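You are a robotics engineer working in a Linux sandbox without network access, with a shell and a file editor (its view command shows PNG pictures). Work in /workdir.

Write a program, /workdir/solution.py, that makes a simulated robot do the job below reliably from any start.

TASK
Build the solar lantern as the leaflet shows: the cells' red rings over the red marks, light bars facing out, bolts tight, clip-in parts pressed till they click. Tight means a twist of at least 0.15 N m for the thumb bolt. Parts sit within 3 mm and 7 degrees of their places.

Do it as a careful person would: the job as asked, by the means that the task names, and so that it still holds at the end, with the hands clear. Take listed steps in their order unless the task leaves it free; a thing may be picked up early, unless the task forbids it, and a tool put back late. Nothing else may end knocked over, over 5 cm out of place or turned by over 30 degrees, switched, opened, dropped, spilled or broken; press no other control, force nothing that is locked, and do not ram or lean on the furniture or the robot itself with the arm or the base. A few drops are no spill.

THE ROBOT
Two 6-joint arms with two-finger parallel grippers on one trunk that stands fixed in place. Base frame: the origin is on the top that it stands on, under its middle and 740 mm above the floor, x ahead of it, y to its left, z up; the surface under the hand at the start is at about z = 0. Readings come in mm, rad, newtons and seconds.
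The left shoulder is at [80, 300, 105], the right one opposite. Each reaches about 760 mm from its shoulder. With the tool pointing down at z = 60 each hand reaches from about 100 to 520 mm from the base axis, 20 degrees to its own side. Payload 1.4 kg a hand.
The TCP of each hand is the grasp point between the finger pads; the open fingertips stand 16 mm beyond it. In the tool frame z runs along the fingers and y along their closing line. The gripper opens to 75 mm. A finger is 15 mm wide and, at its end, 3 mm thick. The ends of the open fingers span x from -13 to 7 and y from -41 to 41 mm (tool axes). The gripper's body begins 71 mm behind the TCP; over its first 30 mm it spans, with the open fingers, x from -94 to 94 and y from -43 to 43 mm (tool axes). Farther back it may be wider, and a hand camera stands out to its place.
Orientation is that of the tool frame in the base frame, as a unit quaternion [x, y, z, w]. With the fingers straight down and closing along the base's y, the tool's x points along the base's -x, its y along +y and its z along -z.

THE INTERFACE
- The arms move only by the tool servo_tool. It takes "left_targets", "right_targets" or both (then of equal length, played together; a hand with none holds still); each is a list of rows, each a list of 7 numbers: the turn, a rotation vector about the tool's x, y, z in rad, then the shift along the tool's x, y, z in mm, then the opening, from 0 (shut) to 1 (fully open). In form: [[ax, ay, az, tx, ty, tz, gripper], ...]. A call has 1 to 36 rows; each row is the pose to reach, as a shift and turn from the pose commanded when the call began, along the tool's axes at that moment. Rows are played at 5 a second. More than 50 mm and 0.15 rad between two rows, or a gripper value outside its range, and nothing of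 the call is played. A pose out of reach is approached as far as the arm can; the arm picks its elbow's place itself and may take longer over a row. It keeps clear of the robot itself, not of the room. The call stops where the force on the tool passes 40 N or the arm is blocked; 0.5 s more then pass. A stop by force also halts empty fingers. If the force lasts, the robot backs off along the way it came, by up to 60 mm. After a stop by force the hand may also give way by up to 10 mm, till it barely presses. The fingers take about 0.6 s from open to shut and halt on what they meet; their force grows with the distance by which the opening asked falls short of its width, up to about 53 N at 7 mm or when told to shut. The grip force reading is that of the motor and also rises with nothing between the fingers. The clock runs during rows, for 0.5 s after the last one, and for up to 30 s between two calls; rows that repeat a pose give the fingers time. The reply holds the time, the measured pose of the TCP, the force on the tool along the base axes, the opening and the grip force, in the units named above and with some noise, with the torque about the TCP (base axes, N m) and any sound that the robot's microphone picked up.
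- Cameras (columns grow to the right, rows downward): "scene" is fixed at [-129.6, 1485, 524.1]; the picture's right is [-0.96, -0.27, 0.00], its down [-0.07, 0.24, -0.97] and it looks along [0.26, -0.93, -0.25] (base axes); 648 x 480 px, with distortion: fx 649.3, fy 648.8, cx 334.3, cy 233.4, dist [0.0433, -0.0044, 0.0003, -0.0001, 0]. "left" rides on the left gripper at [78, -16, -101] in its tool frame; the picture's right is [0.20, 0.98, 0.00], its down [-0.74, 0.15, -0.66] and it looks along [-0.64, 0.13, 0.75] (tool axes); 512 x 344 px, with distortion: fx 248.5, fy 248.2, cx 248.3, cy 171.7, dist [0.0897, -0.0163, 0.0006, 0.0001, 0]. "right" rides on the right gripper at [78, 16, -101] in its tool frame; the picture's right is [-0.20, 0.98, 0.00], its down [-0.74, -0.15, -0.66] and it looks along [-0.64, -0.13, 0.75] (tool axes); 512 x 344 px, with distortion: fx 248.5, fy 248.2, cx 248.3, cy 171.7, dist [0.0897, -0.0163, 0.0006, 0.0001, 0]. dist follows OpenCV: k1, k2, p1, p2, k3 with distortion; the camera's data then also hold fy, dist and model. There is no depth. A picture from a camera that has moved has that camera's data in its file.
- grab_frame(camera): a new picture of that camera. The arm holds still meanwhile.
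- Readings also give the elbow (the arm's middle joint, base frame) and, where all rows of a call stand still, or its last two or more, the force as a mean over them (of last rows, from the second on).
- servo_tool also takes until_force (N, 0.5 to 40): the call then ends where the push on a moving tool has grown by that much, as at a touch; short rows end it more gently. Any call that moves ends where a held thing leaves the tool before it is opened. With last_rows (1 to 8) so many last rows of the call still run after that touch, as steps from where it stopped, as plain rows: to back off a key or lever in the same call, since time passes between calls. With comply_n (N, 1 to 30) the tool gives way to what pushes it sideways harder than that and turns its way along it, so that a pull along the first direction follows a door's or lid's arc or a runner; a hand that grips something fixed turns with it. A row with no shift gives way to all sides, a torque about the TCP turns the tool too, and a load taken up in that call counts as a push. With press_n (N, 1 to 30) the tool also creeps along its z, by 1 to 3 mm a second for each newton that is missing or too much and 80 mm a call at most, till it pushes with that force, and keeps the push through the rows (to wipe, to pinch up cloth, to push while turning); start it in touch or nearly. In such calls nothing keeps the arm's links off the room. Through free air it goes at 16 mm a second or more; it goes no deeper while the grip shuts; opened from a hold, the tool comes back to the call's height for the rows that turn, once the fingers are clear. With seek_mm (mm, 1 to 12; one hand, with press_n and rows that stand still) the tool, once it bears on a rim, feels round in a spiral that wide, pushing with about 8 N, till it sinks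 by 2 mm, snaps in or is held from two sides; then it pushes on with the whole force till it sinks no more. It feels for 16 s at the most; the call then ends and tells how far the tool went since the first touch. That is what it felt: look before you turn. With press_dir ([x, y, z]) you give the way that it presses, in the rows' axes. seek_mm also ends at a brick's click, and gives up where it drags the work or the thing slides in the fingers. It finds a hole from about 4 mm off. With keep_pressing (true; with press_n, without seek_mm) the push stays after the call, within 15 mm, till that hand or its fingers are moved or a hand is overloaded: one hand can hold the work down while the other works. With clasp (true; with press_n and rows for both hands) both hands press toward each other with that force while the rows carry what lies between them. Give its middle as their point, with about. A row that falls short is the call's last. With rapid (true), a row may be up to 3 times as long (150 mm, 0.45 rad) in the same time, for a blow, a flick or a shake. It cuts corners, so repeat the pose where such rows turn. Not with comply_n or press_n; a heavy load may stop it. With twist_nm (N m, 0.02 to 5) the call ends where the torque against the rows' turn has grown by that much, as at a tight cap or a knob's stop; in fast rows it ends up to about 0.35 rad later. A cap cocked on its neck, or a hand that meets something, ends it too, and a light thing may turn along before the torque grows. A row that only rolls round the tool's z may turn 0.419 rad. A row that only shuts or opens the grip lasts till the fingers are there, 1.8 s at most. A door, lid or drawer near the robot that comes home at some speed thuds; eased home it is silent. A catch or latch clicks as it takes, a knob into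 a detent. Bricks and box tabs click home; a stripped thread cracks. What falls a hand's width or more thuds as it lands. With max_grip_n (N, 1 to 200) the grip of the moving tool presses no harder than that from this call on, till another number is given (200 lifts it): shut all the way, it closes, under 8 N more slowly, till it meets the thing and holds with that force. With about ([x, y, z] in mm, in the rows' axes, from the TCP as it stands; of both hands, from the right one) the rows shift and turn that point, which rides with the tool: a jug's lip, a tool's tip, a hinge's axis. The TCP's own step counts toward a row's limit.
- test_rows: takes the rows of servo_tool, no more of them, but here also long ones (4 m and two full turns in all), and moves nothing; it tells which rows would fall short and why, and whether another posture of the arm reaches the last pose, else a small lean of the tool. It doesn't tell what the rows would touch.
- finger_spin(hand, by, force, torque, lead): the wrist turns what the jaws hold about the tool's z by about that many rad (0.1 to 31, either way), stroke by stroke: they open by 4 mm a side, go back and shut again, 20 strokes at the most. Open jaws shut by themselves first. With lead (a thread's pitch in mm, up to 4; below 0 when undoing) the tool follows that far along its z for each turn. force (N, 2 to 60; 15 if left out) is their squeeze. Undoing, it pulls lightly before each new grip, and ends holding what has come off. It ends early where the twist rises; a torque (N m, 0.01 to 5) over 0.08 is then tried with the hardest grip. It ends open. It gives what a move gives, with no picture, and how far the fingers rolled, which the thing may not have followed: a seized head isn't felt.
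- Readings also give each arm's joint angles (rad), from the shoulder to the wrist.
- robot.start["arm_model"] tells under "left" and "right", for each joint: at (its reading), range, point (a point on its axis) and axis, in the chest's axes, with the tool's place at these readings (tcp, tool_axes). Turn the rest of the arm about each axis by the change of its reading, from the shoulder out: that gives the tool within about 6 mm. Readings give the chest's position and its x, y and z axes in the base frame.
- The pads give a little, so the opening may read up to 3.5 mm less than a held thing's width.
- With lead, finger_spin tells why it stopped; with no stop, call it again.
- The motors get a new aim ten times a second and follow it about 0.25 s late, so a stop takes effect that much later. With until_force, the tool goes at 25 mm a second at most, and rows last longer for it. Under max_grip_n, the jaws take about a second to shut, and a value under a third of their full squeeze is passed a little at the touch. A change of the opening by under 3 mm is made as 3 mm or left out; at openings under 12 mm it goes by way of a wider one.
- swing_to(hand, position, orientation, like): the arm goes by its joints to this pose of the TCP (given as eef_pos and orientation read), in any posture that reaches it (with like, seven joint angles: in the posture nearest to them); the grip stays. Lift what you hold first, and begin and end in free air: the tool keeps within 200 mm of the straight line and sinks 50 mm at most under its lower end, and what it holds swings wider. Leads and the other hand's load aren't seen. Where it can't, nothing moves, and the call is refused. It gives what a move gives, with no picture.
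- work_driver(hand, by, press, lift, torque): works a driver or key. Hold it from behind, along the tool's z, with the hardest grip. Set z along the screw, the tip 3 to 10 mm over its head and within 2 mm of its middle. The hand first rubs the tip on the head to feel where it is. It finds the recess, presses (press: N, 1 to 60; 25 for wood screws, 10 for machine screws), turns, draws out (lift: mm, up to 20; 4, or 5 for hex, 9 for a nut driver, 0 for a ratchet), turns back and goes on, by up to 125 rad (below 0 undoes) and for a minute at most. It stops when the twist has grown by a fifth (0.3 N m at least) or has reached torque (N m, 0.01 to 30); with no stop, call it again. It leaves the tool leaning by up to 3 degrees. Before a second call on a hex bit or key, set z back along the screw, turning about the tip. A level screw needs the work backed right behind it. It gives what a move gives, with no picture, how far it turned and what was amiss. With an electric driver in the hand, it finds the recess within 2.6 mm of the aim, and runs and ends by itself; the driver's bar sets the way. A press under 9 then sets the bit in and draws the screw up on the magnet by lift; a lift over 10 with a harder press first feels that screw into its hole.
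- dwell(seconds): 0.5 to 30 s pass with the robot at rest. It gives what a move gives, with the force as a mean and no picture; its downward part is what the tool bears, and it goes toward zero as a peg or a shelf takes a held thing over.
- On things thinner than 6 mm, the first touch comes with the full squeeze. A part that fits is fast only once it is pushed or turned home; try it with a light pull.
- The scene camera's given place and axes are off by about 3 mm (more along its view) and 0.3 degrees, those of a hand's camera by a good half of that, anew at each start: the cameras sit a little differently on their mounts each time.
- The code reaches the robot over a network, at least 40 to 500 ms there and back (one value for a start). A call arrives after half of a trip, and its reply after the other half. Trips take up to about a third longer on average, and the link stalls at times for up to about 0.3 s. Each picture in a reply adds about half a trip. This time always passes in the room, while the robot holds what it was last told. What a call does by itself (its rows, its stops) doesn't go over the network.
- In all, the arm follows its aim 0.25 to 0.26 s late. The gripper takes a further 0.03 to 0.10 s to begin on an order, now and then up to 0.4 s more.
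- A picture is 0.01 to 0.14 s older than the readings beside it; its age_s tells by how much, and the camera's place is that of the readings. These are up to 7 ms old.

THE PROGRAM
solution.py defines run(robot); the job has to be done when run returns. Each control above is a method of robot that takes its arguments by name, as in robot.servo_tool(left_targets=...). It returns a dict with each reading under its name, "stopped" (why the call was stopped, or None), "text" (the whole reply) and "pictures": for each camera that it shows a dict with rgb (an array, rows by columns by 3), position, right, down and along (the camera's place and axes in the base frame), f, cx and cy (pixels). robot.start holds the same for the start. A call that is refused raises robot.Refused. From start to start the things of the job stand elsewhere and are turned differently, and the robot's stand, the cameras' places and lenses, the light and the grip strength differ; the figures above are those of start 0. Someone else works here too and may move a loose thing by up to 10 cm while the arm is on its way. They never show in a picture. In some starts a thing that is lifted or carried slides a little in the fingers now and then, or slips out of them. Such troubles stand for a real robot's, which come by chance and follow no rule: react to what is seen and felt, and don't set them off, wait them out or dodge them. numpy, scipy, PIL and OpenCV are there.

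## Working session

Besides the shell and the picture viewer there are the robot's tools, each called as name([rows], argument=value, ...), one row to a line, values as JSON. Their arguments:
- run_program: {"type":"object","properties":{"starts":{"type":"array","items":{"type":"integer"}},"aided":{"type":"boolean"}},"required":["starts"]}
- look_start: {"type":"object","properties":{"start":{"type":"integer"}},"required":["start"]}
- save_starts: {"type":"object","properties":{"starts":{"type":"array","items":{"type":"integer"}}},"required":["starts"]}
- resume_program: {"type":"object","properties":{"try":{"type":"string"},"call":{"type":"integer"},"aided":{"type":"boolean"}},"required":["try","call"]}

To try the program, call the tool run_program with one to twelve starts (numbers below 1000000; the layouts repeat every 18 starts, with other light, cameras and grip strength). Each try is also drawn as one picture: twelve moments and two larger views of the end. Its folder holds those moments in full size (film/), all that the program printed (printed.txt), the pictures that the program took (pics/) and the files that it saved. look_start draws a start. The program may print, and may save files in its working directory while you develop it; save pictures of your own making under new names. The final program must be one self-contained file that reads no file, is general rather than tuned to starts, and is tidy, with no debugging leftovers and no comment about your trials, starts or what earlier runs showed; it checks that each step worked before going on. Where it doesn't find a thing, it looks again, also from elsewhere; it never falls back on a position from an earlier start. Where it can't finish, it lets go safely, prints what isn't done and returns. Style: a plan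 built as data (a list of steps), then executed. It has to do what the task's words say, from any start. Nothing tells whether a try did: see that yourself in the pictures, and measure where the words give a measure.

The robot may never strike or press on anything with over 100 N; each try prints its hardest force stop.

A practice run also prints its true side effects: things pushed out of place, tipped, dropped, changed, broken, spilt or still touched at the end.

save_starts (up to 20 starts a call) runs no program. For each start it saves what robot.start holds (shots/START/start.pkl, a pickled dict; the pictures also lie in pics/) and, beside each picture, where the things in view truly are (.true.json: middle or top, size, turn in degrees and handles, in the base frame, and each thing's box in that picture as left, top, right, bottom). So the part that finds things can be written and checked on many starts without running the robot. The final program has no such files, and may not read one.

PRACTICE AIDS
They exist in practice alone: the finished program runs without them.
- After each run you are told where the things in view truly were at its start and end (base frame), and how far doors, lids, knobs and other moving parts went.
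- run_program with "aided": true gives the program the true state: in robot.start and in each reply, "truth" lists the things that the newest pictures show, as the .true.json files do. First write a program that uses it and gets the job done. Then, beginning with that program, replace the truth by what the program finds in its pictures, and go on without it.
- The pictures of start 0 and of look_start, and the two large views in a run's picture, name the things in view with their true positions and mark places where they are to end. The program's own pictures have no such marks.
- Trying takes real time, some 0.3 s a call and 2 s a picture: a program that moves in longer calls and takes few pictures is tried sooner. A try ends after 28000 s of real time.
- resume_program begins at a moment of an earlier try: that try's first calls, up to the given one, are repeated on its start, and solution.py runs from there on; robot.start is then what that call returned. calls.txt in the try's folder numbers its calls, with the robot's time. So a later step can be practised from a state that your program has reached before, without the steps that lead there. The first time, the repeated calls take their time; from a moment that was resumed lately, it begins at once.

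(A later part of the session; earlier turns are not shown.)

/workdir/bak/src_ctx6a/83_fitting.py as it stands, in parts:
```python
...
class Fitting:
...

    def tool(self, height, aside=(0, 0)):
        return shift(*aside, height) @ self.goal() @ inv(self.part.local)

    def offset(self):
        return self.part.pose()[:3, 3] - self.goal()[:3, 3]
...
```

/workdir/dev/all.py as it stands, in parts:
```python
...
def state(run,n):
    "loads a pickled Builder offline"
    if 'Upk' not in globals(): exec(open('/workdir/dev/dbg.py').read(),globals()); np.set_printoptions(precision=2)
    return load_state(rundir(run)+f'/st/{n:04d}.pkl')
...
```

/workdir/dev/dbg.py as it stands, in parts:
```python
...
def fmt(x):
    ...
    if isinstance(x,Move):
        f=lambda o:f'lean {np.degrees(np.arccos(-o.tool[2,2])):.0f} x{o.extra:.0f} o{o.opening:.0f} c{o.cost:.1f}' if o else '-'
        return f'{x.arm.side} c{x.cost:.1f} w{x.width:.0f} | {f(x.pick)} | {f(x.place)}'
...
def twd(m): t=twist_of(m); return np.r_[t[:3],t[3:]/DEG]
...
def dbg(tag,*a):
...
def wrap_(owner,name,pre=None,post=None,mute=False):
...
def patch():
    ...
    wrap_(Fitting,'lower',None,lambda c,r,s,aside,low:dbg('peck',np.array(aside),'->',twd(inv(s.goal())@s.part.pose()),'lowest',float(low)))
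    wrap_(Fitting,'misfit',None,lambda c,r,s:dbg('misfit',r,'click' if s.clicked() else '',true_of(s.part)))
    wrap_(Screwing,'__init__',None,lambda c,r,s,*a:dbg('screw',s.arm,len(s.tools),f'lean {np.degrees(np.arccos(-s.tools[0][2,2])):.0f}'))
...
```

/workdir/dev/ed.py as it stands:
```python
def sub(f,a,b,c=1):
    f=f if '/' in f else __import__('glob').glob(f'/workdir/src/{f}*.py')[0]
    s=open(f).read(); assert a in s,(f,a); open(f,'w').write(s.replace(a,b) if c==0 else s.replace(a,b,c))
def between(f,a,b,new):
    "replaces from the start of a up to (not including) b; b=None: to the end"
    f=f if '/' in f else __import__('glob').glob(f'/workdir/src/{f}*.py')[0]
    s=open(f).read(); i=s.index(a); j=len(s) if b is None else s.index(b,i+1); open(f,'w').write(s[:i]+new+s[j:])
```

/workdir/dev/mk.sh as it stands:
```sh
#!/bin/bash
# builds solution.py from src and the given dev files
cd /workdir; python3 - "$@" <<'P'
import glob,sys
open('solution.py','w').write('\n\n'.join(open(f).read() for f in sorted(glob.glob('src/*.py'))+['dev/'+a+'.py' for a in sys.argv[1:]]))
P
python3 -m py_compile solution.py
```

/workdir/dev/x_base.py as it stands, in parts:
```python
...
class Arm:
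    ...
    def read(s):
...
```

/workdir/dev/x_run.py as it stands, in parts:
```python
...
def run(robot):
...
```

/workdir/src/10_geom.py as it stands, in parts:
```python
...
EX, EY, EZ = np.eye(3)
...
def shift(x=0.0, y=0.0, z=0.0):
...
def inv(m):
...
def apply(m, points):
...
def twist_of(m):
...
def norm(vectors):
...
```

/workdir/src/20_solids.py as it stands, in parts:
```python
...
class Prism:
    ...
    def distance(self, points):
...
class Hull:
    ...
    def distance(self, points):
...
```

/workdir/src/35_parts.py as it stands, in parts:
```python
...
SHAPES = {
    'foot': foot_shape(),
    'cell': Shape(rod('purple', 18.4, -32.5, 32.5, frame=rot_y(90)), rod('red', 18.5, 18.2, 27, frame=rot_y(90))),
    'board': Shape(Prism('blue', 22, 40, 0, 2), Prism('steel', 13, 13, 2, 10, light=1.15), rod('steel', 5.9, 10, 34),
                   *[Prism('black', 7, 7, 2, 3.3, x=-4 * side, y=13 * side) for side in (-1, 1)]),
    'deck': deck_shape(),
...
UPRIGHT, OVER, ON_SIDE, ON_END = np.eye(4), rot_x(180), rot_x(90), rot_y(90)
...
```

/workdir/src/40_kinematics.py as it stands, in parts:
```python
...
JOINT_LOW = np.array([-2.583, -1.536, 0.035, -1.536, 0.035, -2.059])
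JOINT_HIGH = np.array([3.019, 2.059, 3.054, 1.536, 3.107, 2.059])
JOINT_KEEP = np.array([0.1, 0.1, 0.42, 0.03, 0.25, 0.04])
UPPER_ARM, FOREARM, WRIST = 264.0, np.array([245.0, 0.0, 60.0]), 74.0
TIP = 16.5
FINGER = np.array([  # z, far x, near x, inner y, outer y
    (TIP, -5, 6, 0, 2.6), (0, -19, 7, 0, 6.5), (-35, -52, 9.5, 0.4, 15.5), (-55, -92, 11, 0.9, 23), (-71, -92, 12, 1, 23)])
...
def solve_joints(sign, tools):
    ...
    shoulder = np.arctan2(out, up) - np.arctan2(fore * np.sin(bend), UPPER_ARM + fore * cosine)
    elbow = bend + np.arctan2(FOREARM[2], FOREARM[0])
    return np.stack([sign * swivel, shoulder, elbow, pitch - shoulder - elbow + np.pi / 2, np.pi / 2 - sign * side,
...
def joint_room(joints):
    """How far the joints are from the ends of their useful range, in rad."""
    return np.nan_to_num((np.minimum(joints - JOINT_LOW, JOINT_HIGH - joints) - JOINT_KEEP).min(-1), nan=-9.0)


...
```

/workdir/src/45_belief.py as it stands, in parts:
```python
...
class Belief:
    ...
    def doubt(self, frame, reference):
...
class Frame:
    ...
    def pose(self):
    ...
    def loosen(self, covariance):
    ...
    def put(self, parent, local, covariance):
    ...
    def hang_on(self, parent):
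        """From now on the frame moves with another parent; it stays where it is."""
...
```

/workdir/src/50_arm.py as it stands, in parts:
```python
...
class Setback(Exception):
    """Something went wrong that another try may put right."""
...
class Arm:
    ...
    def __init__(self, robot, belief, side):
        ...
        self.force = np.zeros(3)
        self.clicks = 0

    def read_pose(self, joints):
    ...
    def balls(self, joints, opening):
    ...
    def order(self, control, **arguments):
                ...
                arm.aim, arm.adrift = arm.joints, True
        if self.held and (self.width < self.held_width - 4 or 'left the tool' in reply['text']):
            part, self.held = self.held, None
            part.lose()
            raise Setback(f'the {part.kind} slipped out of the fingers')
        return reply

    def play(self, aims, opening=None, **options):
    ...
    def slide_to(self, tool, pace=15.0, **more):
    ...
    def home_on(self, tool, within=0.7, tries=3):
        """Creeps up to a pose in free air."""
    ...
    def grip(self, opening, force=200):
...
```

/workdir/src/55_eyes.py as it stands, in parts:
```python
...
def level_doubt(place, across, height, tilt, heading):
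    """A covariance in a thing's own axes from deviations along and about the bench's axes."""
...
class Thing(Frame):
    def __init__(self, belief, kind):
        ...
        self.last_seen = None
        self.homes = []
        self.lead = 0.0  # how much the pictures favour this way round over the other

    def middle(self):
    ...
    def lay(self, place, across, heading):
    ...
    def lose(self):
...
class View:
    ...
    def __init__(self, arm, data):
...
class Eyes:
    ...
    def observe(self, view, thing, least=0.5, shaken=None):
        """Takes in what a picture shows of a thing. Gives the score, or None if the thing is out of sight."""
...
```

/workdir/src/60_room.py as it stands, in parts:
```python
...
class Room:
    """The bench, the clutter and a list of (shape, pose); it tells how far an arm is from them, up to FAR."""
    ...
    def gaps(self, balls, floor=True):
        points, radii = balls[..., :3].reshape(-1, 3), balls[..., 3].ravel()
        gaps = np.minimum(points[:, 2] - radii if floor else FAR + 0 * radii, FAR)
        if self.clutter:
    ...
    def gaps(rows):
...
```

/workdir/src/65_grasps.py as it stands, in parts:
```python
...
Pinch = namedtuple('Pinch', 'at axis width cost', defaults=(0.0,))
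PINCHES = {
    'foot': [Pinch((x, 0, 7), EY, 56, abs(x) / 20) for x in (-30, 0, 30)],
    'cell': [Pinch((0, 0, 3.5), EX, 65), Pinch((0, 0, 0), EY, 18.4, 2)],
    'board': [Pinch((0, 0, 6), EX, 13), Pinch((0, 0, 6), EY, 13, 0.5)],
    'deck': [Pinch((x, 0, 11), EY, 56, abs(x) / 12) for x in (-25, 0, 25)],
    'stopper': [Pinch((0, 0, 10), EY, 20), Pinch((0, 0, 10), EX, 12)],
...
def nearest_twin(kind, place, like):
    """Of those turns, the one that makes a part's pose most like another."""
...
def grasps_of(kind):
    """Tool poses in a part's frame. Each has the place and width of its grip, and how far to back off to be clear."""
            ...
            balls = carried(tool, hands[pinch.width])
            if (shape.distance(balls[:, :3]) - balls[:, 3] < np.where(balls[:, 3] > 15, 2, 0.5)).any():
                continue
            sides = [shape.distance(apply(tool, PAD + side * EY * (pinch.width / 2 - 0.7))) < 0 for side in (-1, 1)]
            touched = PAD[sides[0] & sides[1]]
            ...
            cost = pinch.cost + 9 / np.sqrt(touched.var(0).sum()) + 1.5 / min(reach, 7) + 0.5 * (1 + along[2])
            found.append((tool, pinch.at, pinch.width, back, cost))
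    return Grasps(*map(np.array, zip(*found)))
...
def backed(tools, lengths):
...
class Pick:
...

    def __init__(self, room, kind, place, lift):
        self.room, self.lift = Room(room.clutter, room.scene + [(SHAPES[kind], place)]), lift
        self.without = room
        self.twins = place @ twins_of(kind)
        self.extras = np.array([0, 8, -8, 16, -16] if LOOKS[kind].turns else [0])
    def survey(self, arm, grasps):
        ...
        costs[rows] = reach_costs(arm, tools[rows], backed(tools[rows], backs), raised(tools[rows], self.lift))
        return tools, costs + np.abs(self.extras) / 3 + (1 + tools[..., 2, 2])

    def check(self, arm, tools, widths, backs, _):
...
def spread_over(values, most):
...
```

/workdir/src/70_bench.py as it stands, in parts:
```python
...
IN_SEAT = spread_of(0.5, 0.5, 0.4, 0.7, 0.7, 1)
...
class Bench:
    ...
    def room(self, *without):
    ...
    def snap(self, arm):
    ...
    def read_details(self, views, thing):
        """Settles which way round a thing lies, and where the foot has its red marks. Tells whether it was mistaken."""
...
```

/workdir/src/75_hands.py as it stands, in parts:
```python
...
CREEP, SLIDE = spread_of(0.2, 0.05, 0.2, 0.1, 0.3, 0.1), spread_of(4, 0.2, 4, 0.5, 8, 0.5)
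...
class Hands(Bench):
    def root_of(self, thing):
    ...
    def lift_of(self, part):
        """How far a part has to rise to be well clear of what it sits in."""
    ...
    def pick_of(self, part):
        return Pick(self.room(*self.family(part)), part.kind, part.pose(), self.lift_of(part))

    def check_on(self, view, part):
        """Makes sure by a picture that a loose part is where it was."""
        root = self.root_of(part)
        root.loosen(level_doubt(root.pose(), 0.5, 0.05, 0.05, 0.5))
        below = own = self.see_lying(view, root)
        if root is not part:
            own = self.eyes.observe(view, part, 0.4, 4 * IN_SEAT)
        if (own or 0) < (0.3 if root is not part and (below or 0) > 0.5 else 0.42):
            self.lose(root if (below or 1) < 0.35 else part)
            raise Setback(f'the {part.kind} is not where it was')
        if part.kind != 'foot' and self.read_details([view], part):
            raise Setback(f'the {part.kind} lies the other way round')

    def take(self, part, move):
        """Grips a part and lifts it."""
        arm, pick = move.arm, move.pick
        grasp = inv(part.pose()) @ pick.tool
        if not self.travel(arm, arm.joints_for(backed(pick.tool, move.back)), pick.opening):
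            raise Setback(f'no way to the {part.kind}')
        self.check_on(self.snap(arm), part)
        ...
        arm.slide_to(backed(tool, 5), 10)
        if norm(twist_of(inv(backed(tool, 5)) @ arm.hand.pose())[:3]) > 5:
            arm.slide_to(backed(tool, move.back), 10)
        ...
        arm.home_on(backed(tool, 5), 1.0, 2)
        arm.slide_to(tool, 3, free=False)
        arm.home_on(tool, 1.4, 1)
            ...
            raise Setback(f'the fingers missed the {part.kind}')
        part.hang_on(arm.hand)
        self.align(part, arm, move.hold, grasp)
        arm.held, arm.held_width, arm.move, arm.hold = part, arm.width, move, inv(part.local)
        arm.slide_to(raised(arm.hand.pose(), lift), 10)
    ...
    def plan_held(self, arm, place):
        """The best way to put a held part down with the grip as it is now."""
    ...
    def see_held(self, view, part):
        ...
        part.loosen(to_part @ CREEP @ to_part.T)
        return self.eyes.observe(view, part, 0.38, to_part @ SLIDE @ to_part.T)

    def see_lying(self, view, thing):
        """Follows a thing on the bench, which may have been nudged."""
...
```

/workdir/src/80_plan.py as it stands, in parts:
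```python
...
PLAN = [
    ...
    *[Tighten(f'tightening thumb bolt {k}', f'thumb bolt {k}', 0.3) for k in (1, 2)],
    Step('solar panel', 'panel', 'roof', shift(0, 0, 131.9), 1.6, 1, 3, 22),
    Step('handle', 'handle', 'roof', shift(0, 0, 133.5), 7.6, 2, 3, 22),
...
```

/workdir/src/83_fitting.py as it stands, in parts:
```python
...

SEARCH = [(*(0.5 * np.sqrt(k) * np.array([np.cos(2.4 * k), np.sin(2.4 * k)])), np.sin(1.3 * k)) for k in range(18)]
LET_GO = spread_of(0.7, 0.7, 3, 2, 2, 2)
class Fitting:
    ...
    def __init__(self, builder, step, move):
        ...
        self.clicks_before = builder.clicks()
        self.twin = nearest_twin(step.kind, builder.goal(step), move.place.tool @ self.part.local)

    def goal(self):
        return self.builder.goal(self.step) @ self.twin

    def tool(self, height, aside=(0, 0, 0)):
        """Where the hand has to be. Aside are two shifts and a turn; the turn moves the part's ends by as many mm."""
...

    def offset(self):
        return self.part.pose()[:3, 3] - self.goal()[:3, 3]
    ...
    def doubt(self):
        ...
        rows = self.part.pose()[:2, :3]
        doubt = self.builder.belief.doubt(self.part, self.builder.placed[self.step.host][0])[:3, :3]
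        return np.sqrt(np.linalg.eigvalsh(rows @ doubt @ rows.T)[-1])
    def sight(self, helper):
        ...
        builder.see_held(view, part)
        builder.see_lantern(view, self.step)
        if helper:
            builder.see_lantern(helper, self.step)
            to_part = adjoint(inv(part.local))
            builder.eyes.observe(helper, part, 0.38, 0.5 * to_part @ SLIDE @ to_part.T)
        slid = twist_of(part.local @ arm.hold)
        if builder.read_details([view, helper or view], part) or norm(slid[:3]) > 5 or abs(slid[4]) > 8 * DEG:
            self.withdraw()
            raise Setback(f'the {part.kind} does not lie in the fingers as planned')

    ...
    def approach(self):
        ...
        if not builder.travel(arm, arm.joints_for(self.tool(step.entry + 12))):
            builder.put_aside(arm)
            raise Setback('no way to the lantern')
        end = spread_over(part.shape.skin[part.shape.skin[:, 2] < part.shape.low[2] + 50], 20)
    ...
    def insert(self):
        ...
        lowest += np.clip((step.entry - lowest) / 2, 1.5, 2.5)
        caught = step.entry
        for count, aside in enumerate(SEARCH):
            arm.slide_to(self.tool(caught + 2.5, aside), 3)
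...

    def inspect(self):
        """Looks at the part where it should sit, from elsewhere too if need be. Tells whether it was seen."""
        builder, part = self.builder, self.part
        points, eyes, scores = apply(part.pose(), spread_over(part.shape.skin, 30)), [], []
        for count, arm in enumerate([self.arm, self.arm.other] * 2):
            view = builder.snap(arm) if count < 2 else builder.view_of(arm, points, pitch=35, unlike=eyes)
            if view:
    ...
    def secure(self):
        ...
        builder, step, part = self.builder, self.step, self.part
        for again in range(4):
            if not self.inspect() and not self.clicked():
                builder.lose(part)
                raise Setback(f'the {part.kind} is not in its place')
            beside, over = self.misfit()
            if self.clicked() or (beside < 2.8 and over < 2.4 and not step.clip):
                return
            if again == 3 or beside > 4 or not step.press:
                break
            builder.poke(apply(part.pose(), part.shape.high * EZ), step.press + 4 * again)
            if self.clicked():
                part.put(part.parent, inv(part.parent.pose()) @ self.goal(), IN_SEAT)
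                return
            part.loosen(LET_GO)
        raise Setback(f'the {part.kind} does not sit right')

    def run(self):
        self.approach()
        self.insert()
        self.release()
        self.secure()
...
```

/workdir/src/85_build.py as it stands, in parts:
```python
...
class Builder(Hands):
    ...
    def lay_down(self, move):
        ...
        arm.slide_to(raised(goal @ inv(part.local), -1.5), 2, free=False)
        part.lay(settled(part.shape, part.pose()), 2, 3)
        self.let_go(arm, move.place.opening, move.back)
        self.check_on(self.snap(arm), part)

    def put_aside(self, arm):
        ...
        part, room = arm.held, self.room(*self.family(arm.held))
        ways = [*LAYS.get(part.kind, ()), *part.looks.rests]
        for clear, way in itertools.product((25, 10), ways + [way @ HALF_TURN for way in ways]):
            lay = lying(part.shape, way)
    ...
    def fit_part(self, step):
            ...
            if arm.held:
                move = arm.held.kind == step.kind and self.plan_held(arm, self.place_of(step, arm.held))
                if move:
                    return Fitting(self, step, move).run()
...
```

```bash
cd /workdir && cp -r src bak/src_022b && cat > /tmp/e.py <<'E'
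exec(open('/workdir/dev/ed.py').read())
sub('40',"""    return np.nan_to_num((np.minimum(joints - JOINT_LOW, JOINT_HIGH - joints) - JOINT_KEEP).min(-1), nan=-9.0)
""","""    room = (np.minimum(joints - JOINT_LOW, JOINT_HIGH - joints) - JOINT_KEEP).min(-1)
    stretch = 0.22 * (joints[..., 2] - STRAIGHT_ELBOW) ** 2 - 0.01
    return np.nan_to_num(np.minimum(room, stretch), nan=-9.0)
""")
sub('40',"TIP = 16.5\n","STRAIGHT_ELBOW = np.arctan2(FOREARM[2], FOREARM[0])\nTIP = 16.5\n")
sub('40',"elbow = bend + np.arctan2(FOREARM[2], FOREARM[0])","elbow = bend + STRAIGHT_ELBOW")
sub('60',"""        points, radii = balls[..., :3].reshape(-1, 3), balls[..., 3].ravel()
""","""        if not balls.size:
            return np.zeros(balls.shape[:-2])
        points, radii = balls[..., :3].reshape(-1, 3), balls[..., 3].ravel()
""")
sub('85',"itertools.product((25, 10),","itertools.product((18, 10),")
sub('50',"""        if self.held and (self.width < self.held_width - 4 or 'left the tool' in reply['text']):
            part, self.held = self.held, None
            part.lose()
            raise Setback(f'the {part.kind} slipped out of the fingers')
        return reply
""","""        if self.held and (self.width < max(self.held_width - 4, 0.4 * self.held_width) or 'left the tool' in reply['text']):
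            self.give_up()
        return reply

    def give_up(self):
        \"\"\"What has slipped out and come to rest may still stand between the fingers.\"\"\"
        part, self.held = self.held, None
        part.lose()
        self.grip(0)
        if self.width > 0.8:
            self.grip(self.width + 16)
            self.slide_to(self.hand.pose() @ shift(z=-self.move.back), 10)
        raise Setback(f'the {part.kind} slipped out of the fingers')
""")
sub('65',"'board': [Pinch((0, 0, 6), EX, 13), Pinch((0, 0, 6), EY, 13, 0.5)],","'board': [Pinch((0, 0, 7.5), EX, 13), Pinch((0, 0, 7.5), EY, 13, 0.5)],")
sub('65',"""            if (shape.distance(balls[:, :3]) - balls[:, 3] < np.where(balls[:, 3] > 15, 2, 0.5)).any():
                continue
""","""            gaps = shape.distance(balls[:, :3]) - balls[:, 3]
            if (gaps < np.where(balls[:, 3] > 15, 2, 0.5)).any():
                continue
""")
sub('65',"""            found.append((tool, pinch.at, pinch.width, back, cost))""","""            found.append((tool, pinch.at, pinch.width, back, cost + 1.5 * max(1.9 - gaps.min(), 0)))""")
between('75',"    def check_on(","    def take(",'''    def check_on(self, view, part):
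        """Makes sure by a picture that a loose part is where it was, unless a search has just found it at its old place."""
        root = self.root_of(part)
        root.loosen(level_doubt(root.pose(), 0.5, 0.05, 0.05, 0.5))
        below = own = self.see_lying(view, root) or 0
        if root is not part:
            own = self.eyes.observe(view, part, 0.4, 4 * IN_SEAT)
            own = (0.3 if own is None else own) + 0.12 * (below > 0.5)
        missing = root if 0 < below < 0.35 else part
        if own < 0.42 and (missing.last_seen is None or norm(missing.last_seen - missing.middle()) > 4):
            self.lose(missing)
            raise Setback(f'the {part.kind} is not where it was')
        if part.kind != 'foot' and self.read_details([view], part):
            raise Setback(f'the {part.kind} lies the other way round')

''')
between('75',"        if norm(twist_of(inv(backed(tool, 5))","        arm.slide_to(tool, 3, free=False)",'''        for most in (9, 4.5):
            if norm(arm.hand.pose()[:3, 3] - backed(tool, 5)[:3, 3]) > most:
                arm.slide_to(backed(tool, move.back), 10)
                self.lose(part)
                raise Setback(f'something is in the way to the {part.kind}')
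            arm.home_on(backed(tool, 5), 1.0, 1)
''')
sub('75',"""        part.hang_on(arm.hand)
""","""        part.hang_on(arm.hand)
        part.last_seen = None
""")
sub('75',"""        return self.eyes.observe(view, part, 0.38, to_part @ SLIDE @ to_part.T)
""","""        for far in (1, 12):
            score = self.eyes.observe(view, part, 0.38 + 0.01 * far, far * to_part @ SLIDE @ to_part.T)
            if score is None or score > 0.39:
                break
""")
sub('80',"shift(0, 0, 131.9), 1.6, 1, 3, 22)","shift(0, 0, 131.9), 1.6, 1, 5, 22)")
sub('83',"SEARCH = [(*(0.5 * np.sqrt(k) * np.array([np.cos(2.4 * k), np.sin(2.4 * k)])), np.sin(1.3 * k)) for k in range(18)]",
 "SEARCH = [0.55 * np.sqrt(k) * np.array([np.cos(2.4 * k), np.sin(2.4 * k)]) for k in range(15)]")
between('83',"    def tool(self","    def offset",'''    def tool(self, height, aside=(0, 0)):
        return shift(*aside, height) @ self.goal() @ inv(self.part.local)

''')
sub('83',"""        self.twin = nearest_twin(step.kind, builder.goal(step), move.place.tool @ self.part.local)
""","""        self.twin = nearest_twin(step.kind, builder.goal(step), move.place.tool @ self.part.local)
        self.host = builder.placed[step.host][0]
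        self.seat = inv(self.host.pose()) @ self.goal()
""")
sub('83',"""self.builder.belief.doubt(self.part, self.builder.placed[self.step.host][0])""","self.builder.belief.doubt(self.part, self.host)")
between('83',"        caught = step.entry\n","    def inspect",'''        caught, drift = step.entry, np.zeros(2)
        self.part.homes.append((self.host, self.seat))
        for count, spot in enumerate(SEARCH):
            aside = spot - np.clip(drift, -2, 2)
            arm.slide_to(self.tool(caught + 2.5, aside), 3)
            if count % 4 == 3:
                self.sight(self.builder.snap(arm.other))
            arm.home_on(self.tool(caught + 2.5, aside), 0.6, 1)
            caught = self.lower(aside, lowest)
            if caught <= lowest or self.clicked():
                return
            drift = 0.6 * drift + 0.2 * (self.offset()[:2] - aside)
        self.withdraw()
        raise Setback(f'the {step.kind} does not go in')

    def hover(self):
        """Where the fingers cannot lead a part into its seat, they hold it over it, just clear of touching."""
        height = self.lower((0, 0), 0) + 1.5
        self.arm.slide_to(self.tool(height + 1), 2)
        self.sight(self.builder.snap(self.arm.other))
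        self.arm.home_on(self.tool(height), 0.45, 6)

    def release(self):
        builder, step, arm, part, move = self.builder, self.step, self.arm, self.part, self.move
        if step.press and move.place.extra <= 0.7 * step.clip:
            for force in (step.press, step.press + 6) if step.clip else (step.press,):
                if not self.clicked():
                    builder.push(arm, force, apply(part.local, part.shape.low * EZ))
        part.put(self.host, self.seat, LET_GO)
        builder.let_go(arm, move.place.opening, move.back)

''')
sub('83',"""                builder.see_lantern(view, self.step)
                scores.append(builder.eyes.observe(view, part, 0.38) or 0)
            if count and max(scores) > 0.5:
                break
        return max(scores) > 0.38
""","""                try:
                    builder.see_lantern(view, self.step)
                    scores.append(builder.eyes.observe(view, part, 0.38) or 0)
                except Setback:
                    builder.recover()
            if count and max(scores) > 0.5:
                break
        return max(scores) > 0.38
""")
sub('83',"""        points, eyes, scores = apply(part.pose(), spread_over(part.shape.skin, 30)), [], []
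        for count, arm in enumerate([self.arm, self.arm.other] * 2):
""","""        eyes, scores = [], [0]
        for count, arm in enumerate([self.arm, self.arm.other] * 2):
            points = apply(part.pose(), spread_over(part.shape.skin, 30))
""")
between('83',"        for again in range(4):","    def run(self)",'''        for again in range(4):
            if self.clicked():
                return part.put(self.host, self.seat, IN_SEAT)
            if not self.inspect():
                builder.lose(part)
                raise Setback(f'the {part.kind} is not in its place')
            beside, over = self.misfit()
            if beside < 2.8 and over < 2.4 and not step.clip:
                return None
            if again == 3 or beside > (2.1 if step.clip else 4) - 0.5 * again or not step.press:
                break
            builder.poke(apply(part.pose(), part.shape.high * EZ), step.press + 4 * again)
            part.loosen(LET_GO)
        raise Setback(f'the {part.kind} does not sit right')

''')
sub('83',"""        self.insert()
        self.release()""","""        self.hover() if self.move.place.extra > self.step.entry else self.insert()
        self.release()""")
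sub('/workdir/dev/dbg.py',"np.arccos(-o.tool[2,2])","np.arccos(min(1,-o.tool[2,2]))")
sub('/workdir/dev/dbg.py',"    wrap_(Fitting,'misfit'","    wrap_(Fitting,'release',lambda s:dbg('release',twd(inv(s.goal())@s.part.pose())),lambda c,r,s:s.clicked() and dbg('clicked'))\n    wrap_(Fitting,'misfit'")
E
python3 /tmp/e.py && cat dev/x_run.py; sed -n '/def hang_on/,/^$/p;/def put/,/^$/p;/def save/,/^$/p' src/45_belief.py
```

```text
RESUME=None
plain_run,plain_init=run,Builder.__init__
def run(robot):
    R=Rec(robot); patch()
    wrap_(Builder,'__init__',None,lambda c,r,s,robot:DBG.update(b=s))
    try:
        if RESUME:
            b=load_state(RESUME)
            for step in PLAN:
                if step.name not in b.placed: b.attempt(step.name,b.do,step)
            b.stand_back()
        else: plain_run(R)
    except Exception: dbg('CRASH',traceback.format_exc()); print(traceback.format_exc()[-600:])
    finally:
        R.save()
        if DBG['b']: keep_state(DBG['b'],'end')
    def save(self):
        return self.covariance.copy(), [dict(vars(frame)) for frame in self.frames]

    def put(self, parent, local, covariance):
        self.parent, self.local = parent, local
        self.fade(0)
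        self.loosen(covariance)

    def hang_on(self, parent):
        """From now on the frame moves with another parent; it stays where it is."""
        local, rows = self.belief.relation(self, parent)
        self.parent, self.local = parent, local
        covariance = self.belief.covariance
        covariance[self.slots] = rows @ covariance
        covariance[:, self.slots] = covariance @ rows.T
```

```bash
cd /workdir && cat > /tmp/e.py <<'E'
exec(open('/workdir/dev/ed.py').read())
sub('55',"        self.homes = []\n","        self.homes, self.tried = [], []\n")
sub('65',"""    def __init__(self, room, kind, place, lift):
        self.room, self.lift = Room(room.clutter, room.scene + [(SHAPES[kind], place)]), lift
        self.without = room
""","""    def __init__(self, room, kind, place, lift, tried=()):
        self.room, self.lift = Room(room.clutter, room.scene + [(SHAPES[kind], place)]), lift
        self.without, self.tried = room, tried
""")
sub('65',"""        return tools, costs + np.abs(self.extras) / 3 + (1 + tools[..., 2, 2])
""","""        for move in self.tried:
            costs += 3 * (move.arm is arm) * np.exp(8 * ((tools * move.pick.tool)[..., :3, :3].sum((-1, -2)) - 3))
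        return tools, costs + np.abs(self.extras) / 3 + (1 + tools[..., 2, 2])
""")
sub('65',"""Extra is the skew of the fingers against its faces.\"\"\"""","""Extra is the skew of the fingers against its faces.

    Ways that are like those of the moves already tried cost more.\"\"\"""")
sub('75',"part.kind, part.pose(), self.lift_of(part))","part.kind, part.pose(), self.lift_of(part), part.tried)")
sub('75',"""        grasp = inv(part.pose()) @ pick.tool
""","""        grasp = inv(part.pose()) @ pick.tool
        part.tried.append(move)
""")
sub('85',"""        part.lay(settled(part.shape, part.pose()), 2, 3)
""","""        part.lay(settled(part.shape, part.pose()), 2, 3)
        part.tried = []
""")
sub('85',"ways = [*LAYS.get(part.kind, ()), *part.looks.rests]","ways = [*LAYS.get(part.kind, ()), *part.looks.rests, UPRIGHT]")
sub('83',"""            builder.put_aside(arm)
""","")
sub('85',"""                move = arm.held.kind == step.kind and self.plan_held(arm, self.place_of(step, arm.held))
""","""                arm.chances -= 1
                move = arm.held.kind == step.kind and arm.chances >= 0 and self.plan_held(arm, self.place_of(step, arm.held))
""")
sub('75',"arm.held, arm.held_width, arm.move, arm.hold = part, arm.width, move, inv(part.local)","arm.held, arm.held_width, arm.move, arm.hold, arm.chances = part, arm.width, move, inv(part.local), 2")
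sub('50',"        self.clicks = 0\n","        self.clicks = self.chances = 0\n")
sub('/workdir/dev/x_run.py',"def run(robot):\n","""QUICK=True
def quick():
    sweep=Screwing.sweep
    def few(s): s.n=getattr(s,'n',0)+1; return sweep(s) and s.n<2
    Screwing.sweep=few; Screwing.tighten=lambda s:True
def run(robot):
    if QUICK: quick()
""")
E
python3 /tmp/e.py; dev/mk.sh dbg x_run; cat > /tmp/t.py <<'E'
exec(open('/workdir/dev/all.py').read())
import resource
b=state('22:0',998)
for t in b.things: t.tried=[]
for name in ('solar panel','handle'):
    step=[s for s in PLAN if s.name==name][0]; t=time.time(); p,m=b.plan_step(step); print(name,fmt(m),time.time()-t)
for k in PINCHES:
    g=grasps_of(k); i=np.argmin(g.cost); print(k,len(g.cost),round(g.cost[i],2),apply(g.tool[i],TIP*EZ))
print(resource.getrusage(resource.RUSAGE_SELF).ru_maxrss/1e3)
E
python3 /tmp/t.py; free -m; nproc
```

```text
solar panel left c8.0 w44 | lean 18 x0 o62 c0.8 | lean 18 x5 o56 c4.3 2.000453472137451
handle right c7.4 w10 | lean 18 x0 o28 c1.3 | lean 90 x0 o22 c2.7 1.1595113277435303
foot 1540 1.2 [ 3.66  0.   -1.22]
cell 1200 1.62 [  0.     4.64 -10.77]
board 35 2.9 [0.  0.  4.5]
deck 1506 1.15 [-3.12  0.   -3.67]
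stopper 600 1.81 [ 0.    7.5  -2.99]
knob 300 2.07 [-0.94  0.    0.05]
core 600 1.08 [0. 0. 5.]
bar 3600 1.54 [-1.57  0.   32.08]
globe 596 1.16 [ 5.29  0.   34.72]
disc 300 2.44 [-0.94  0.    4.05]
pillar 882 1.16 [ 5.29  0.   52.72]
roof 778 1.19 [-4.64  0.   -6.27]
bolt 768 2.36 [ -1.87   0.   125.2 ]
panel 600 1.19 [-6.02  0.   -4.69]
handle 578 1.23 [-4.5   0.   27.21]
188.228
               total        used        free      shared  buff/cache   available
Mem:            3984         344        3568          13         299        3640
Swap:              0           0           0
2
```

```bash
cd /workdir && (nohup sh -c 'for i in $(seq 200); do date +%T; free -m | sed -n 2p; ps -eo rss,pcpu,args --sort=-rss | head -4 | cut -c1-100; sleep 60; done' > /tmp/mem.log 2>&1 &)
```

```text
(no output)
```

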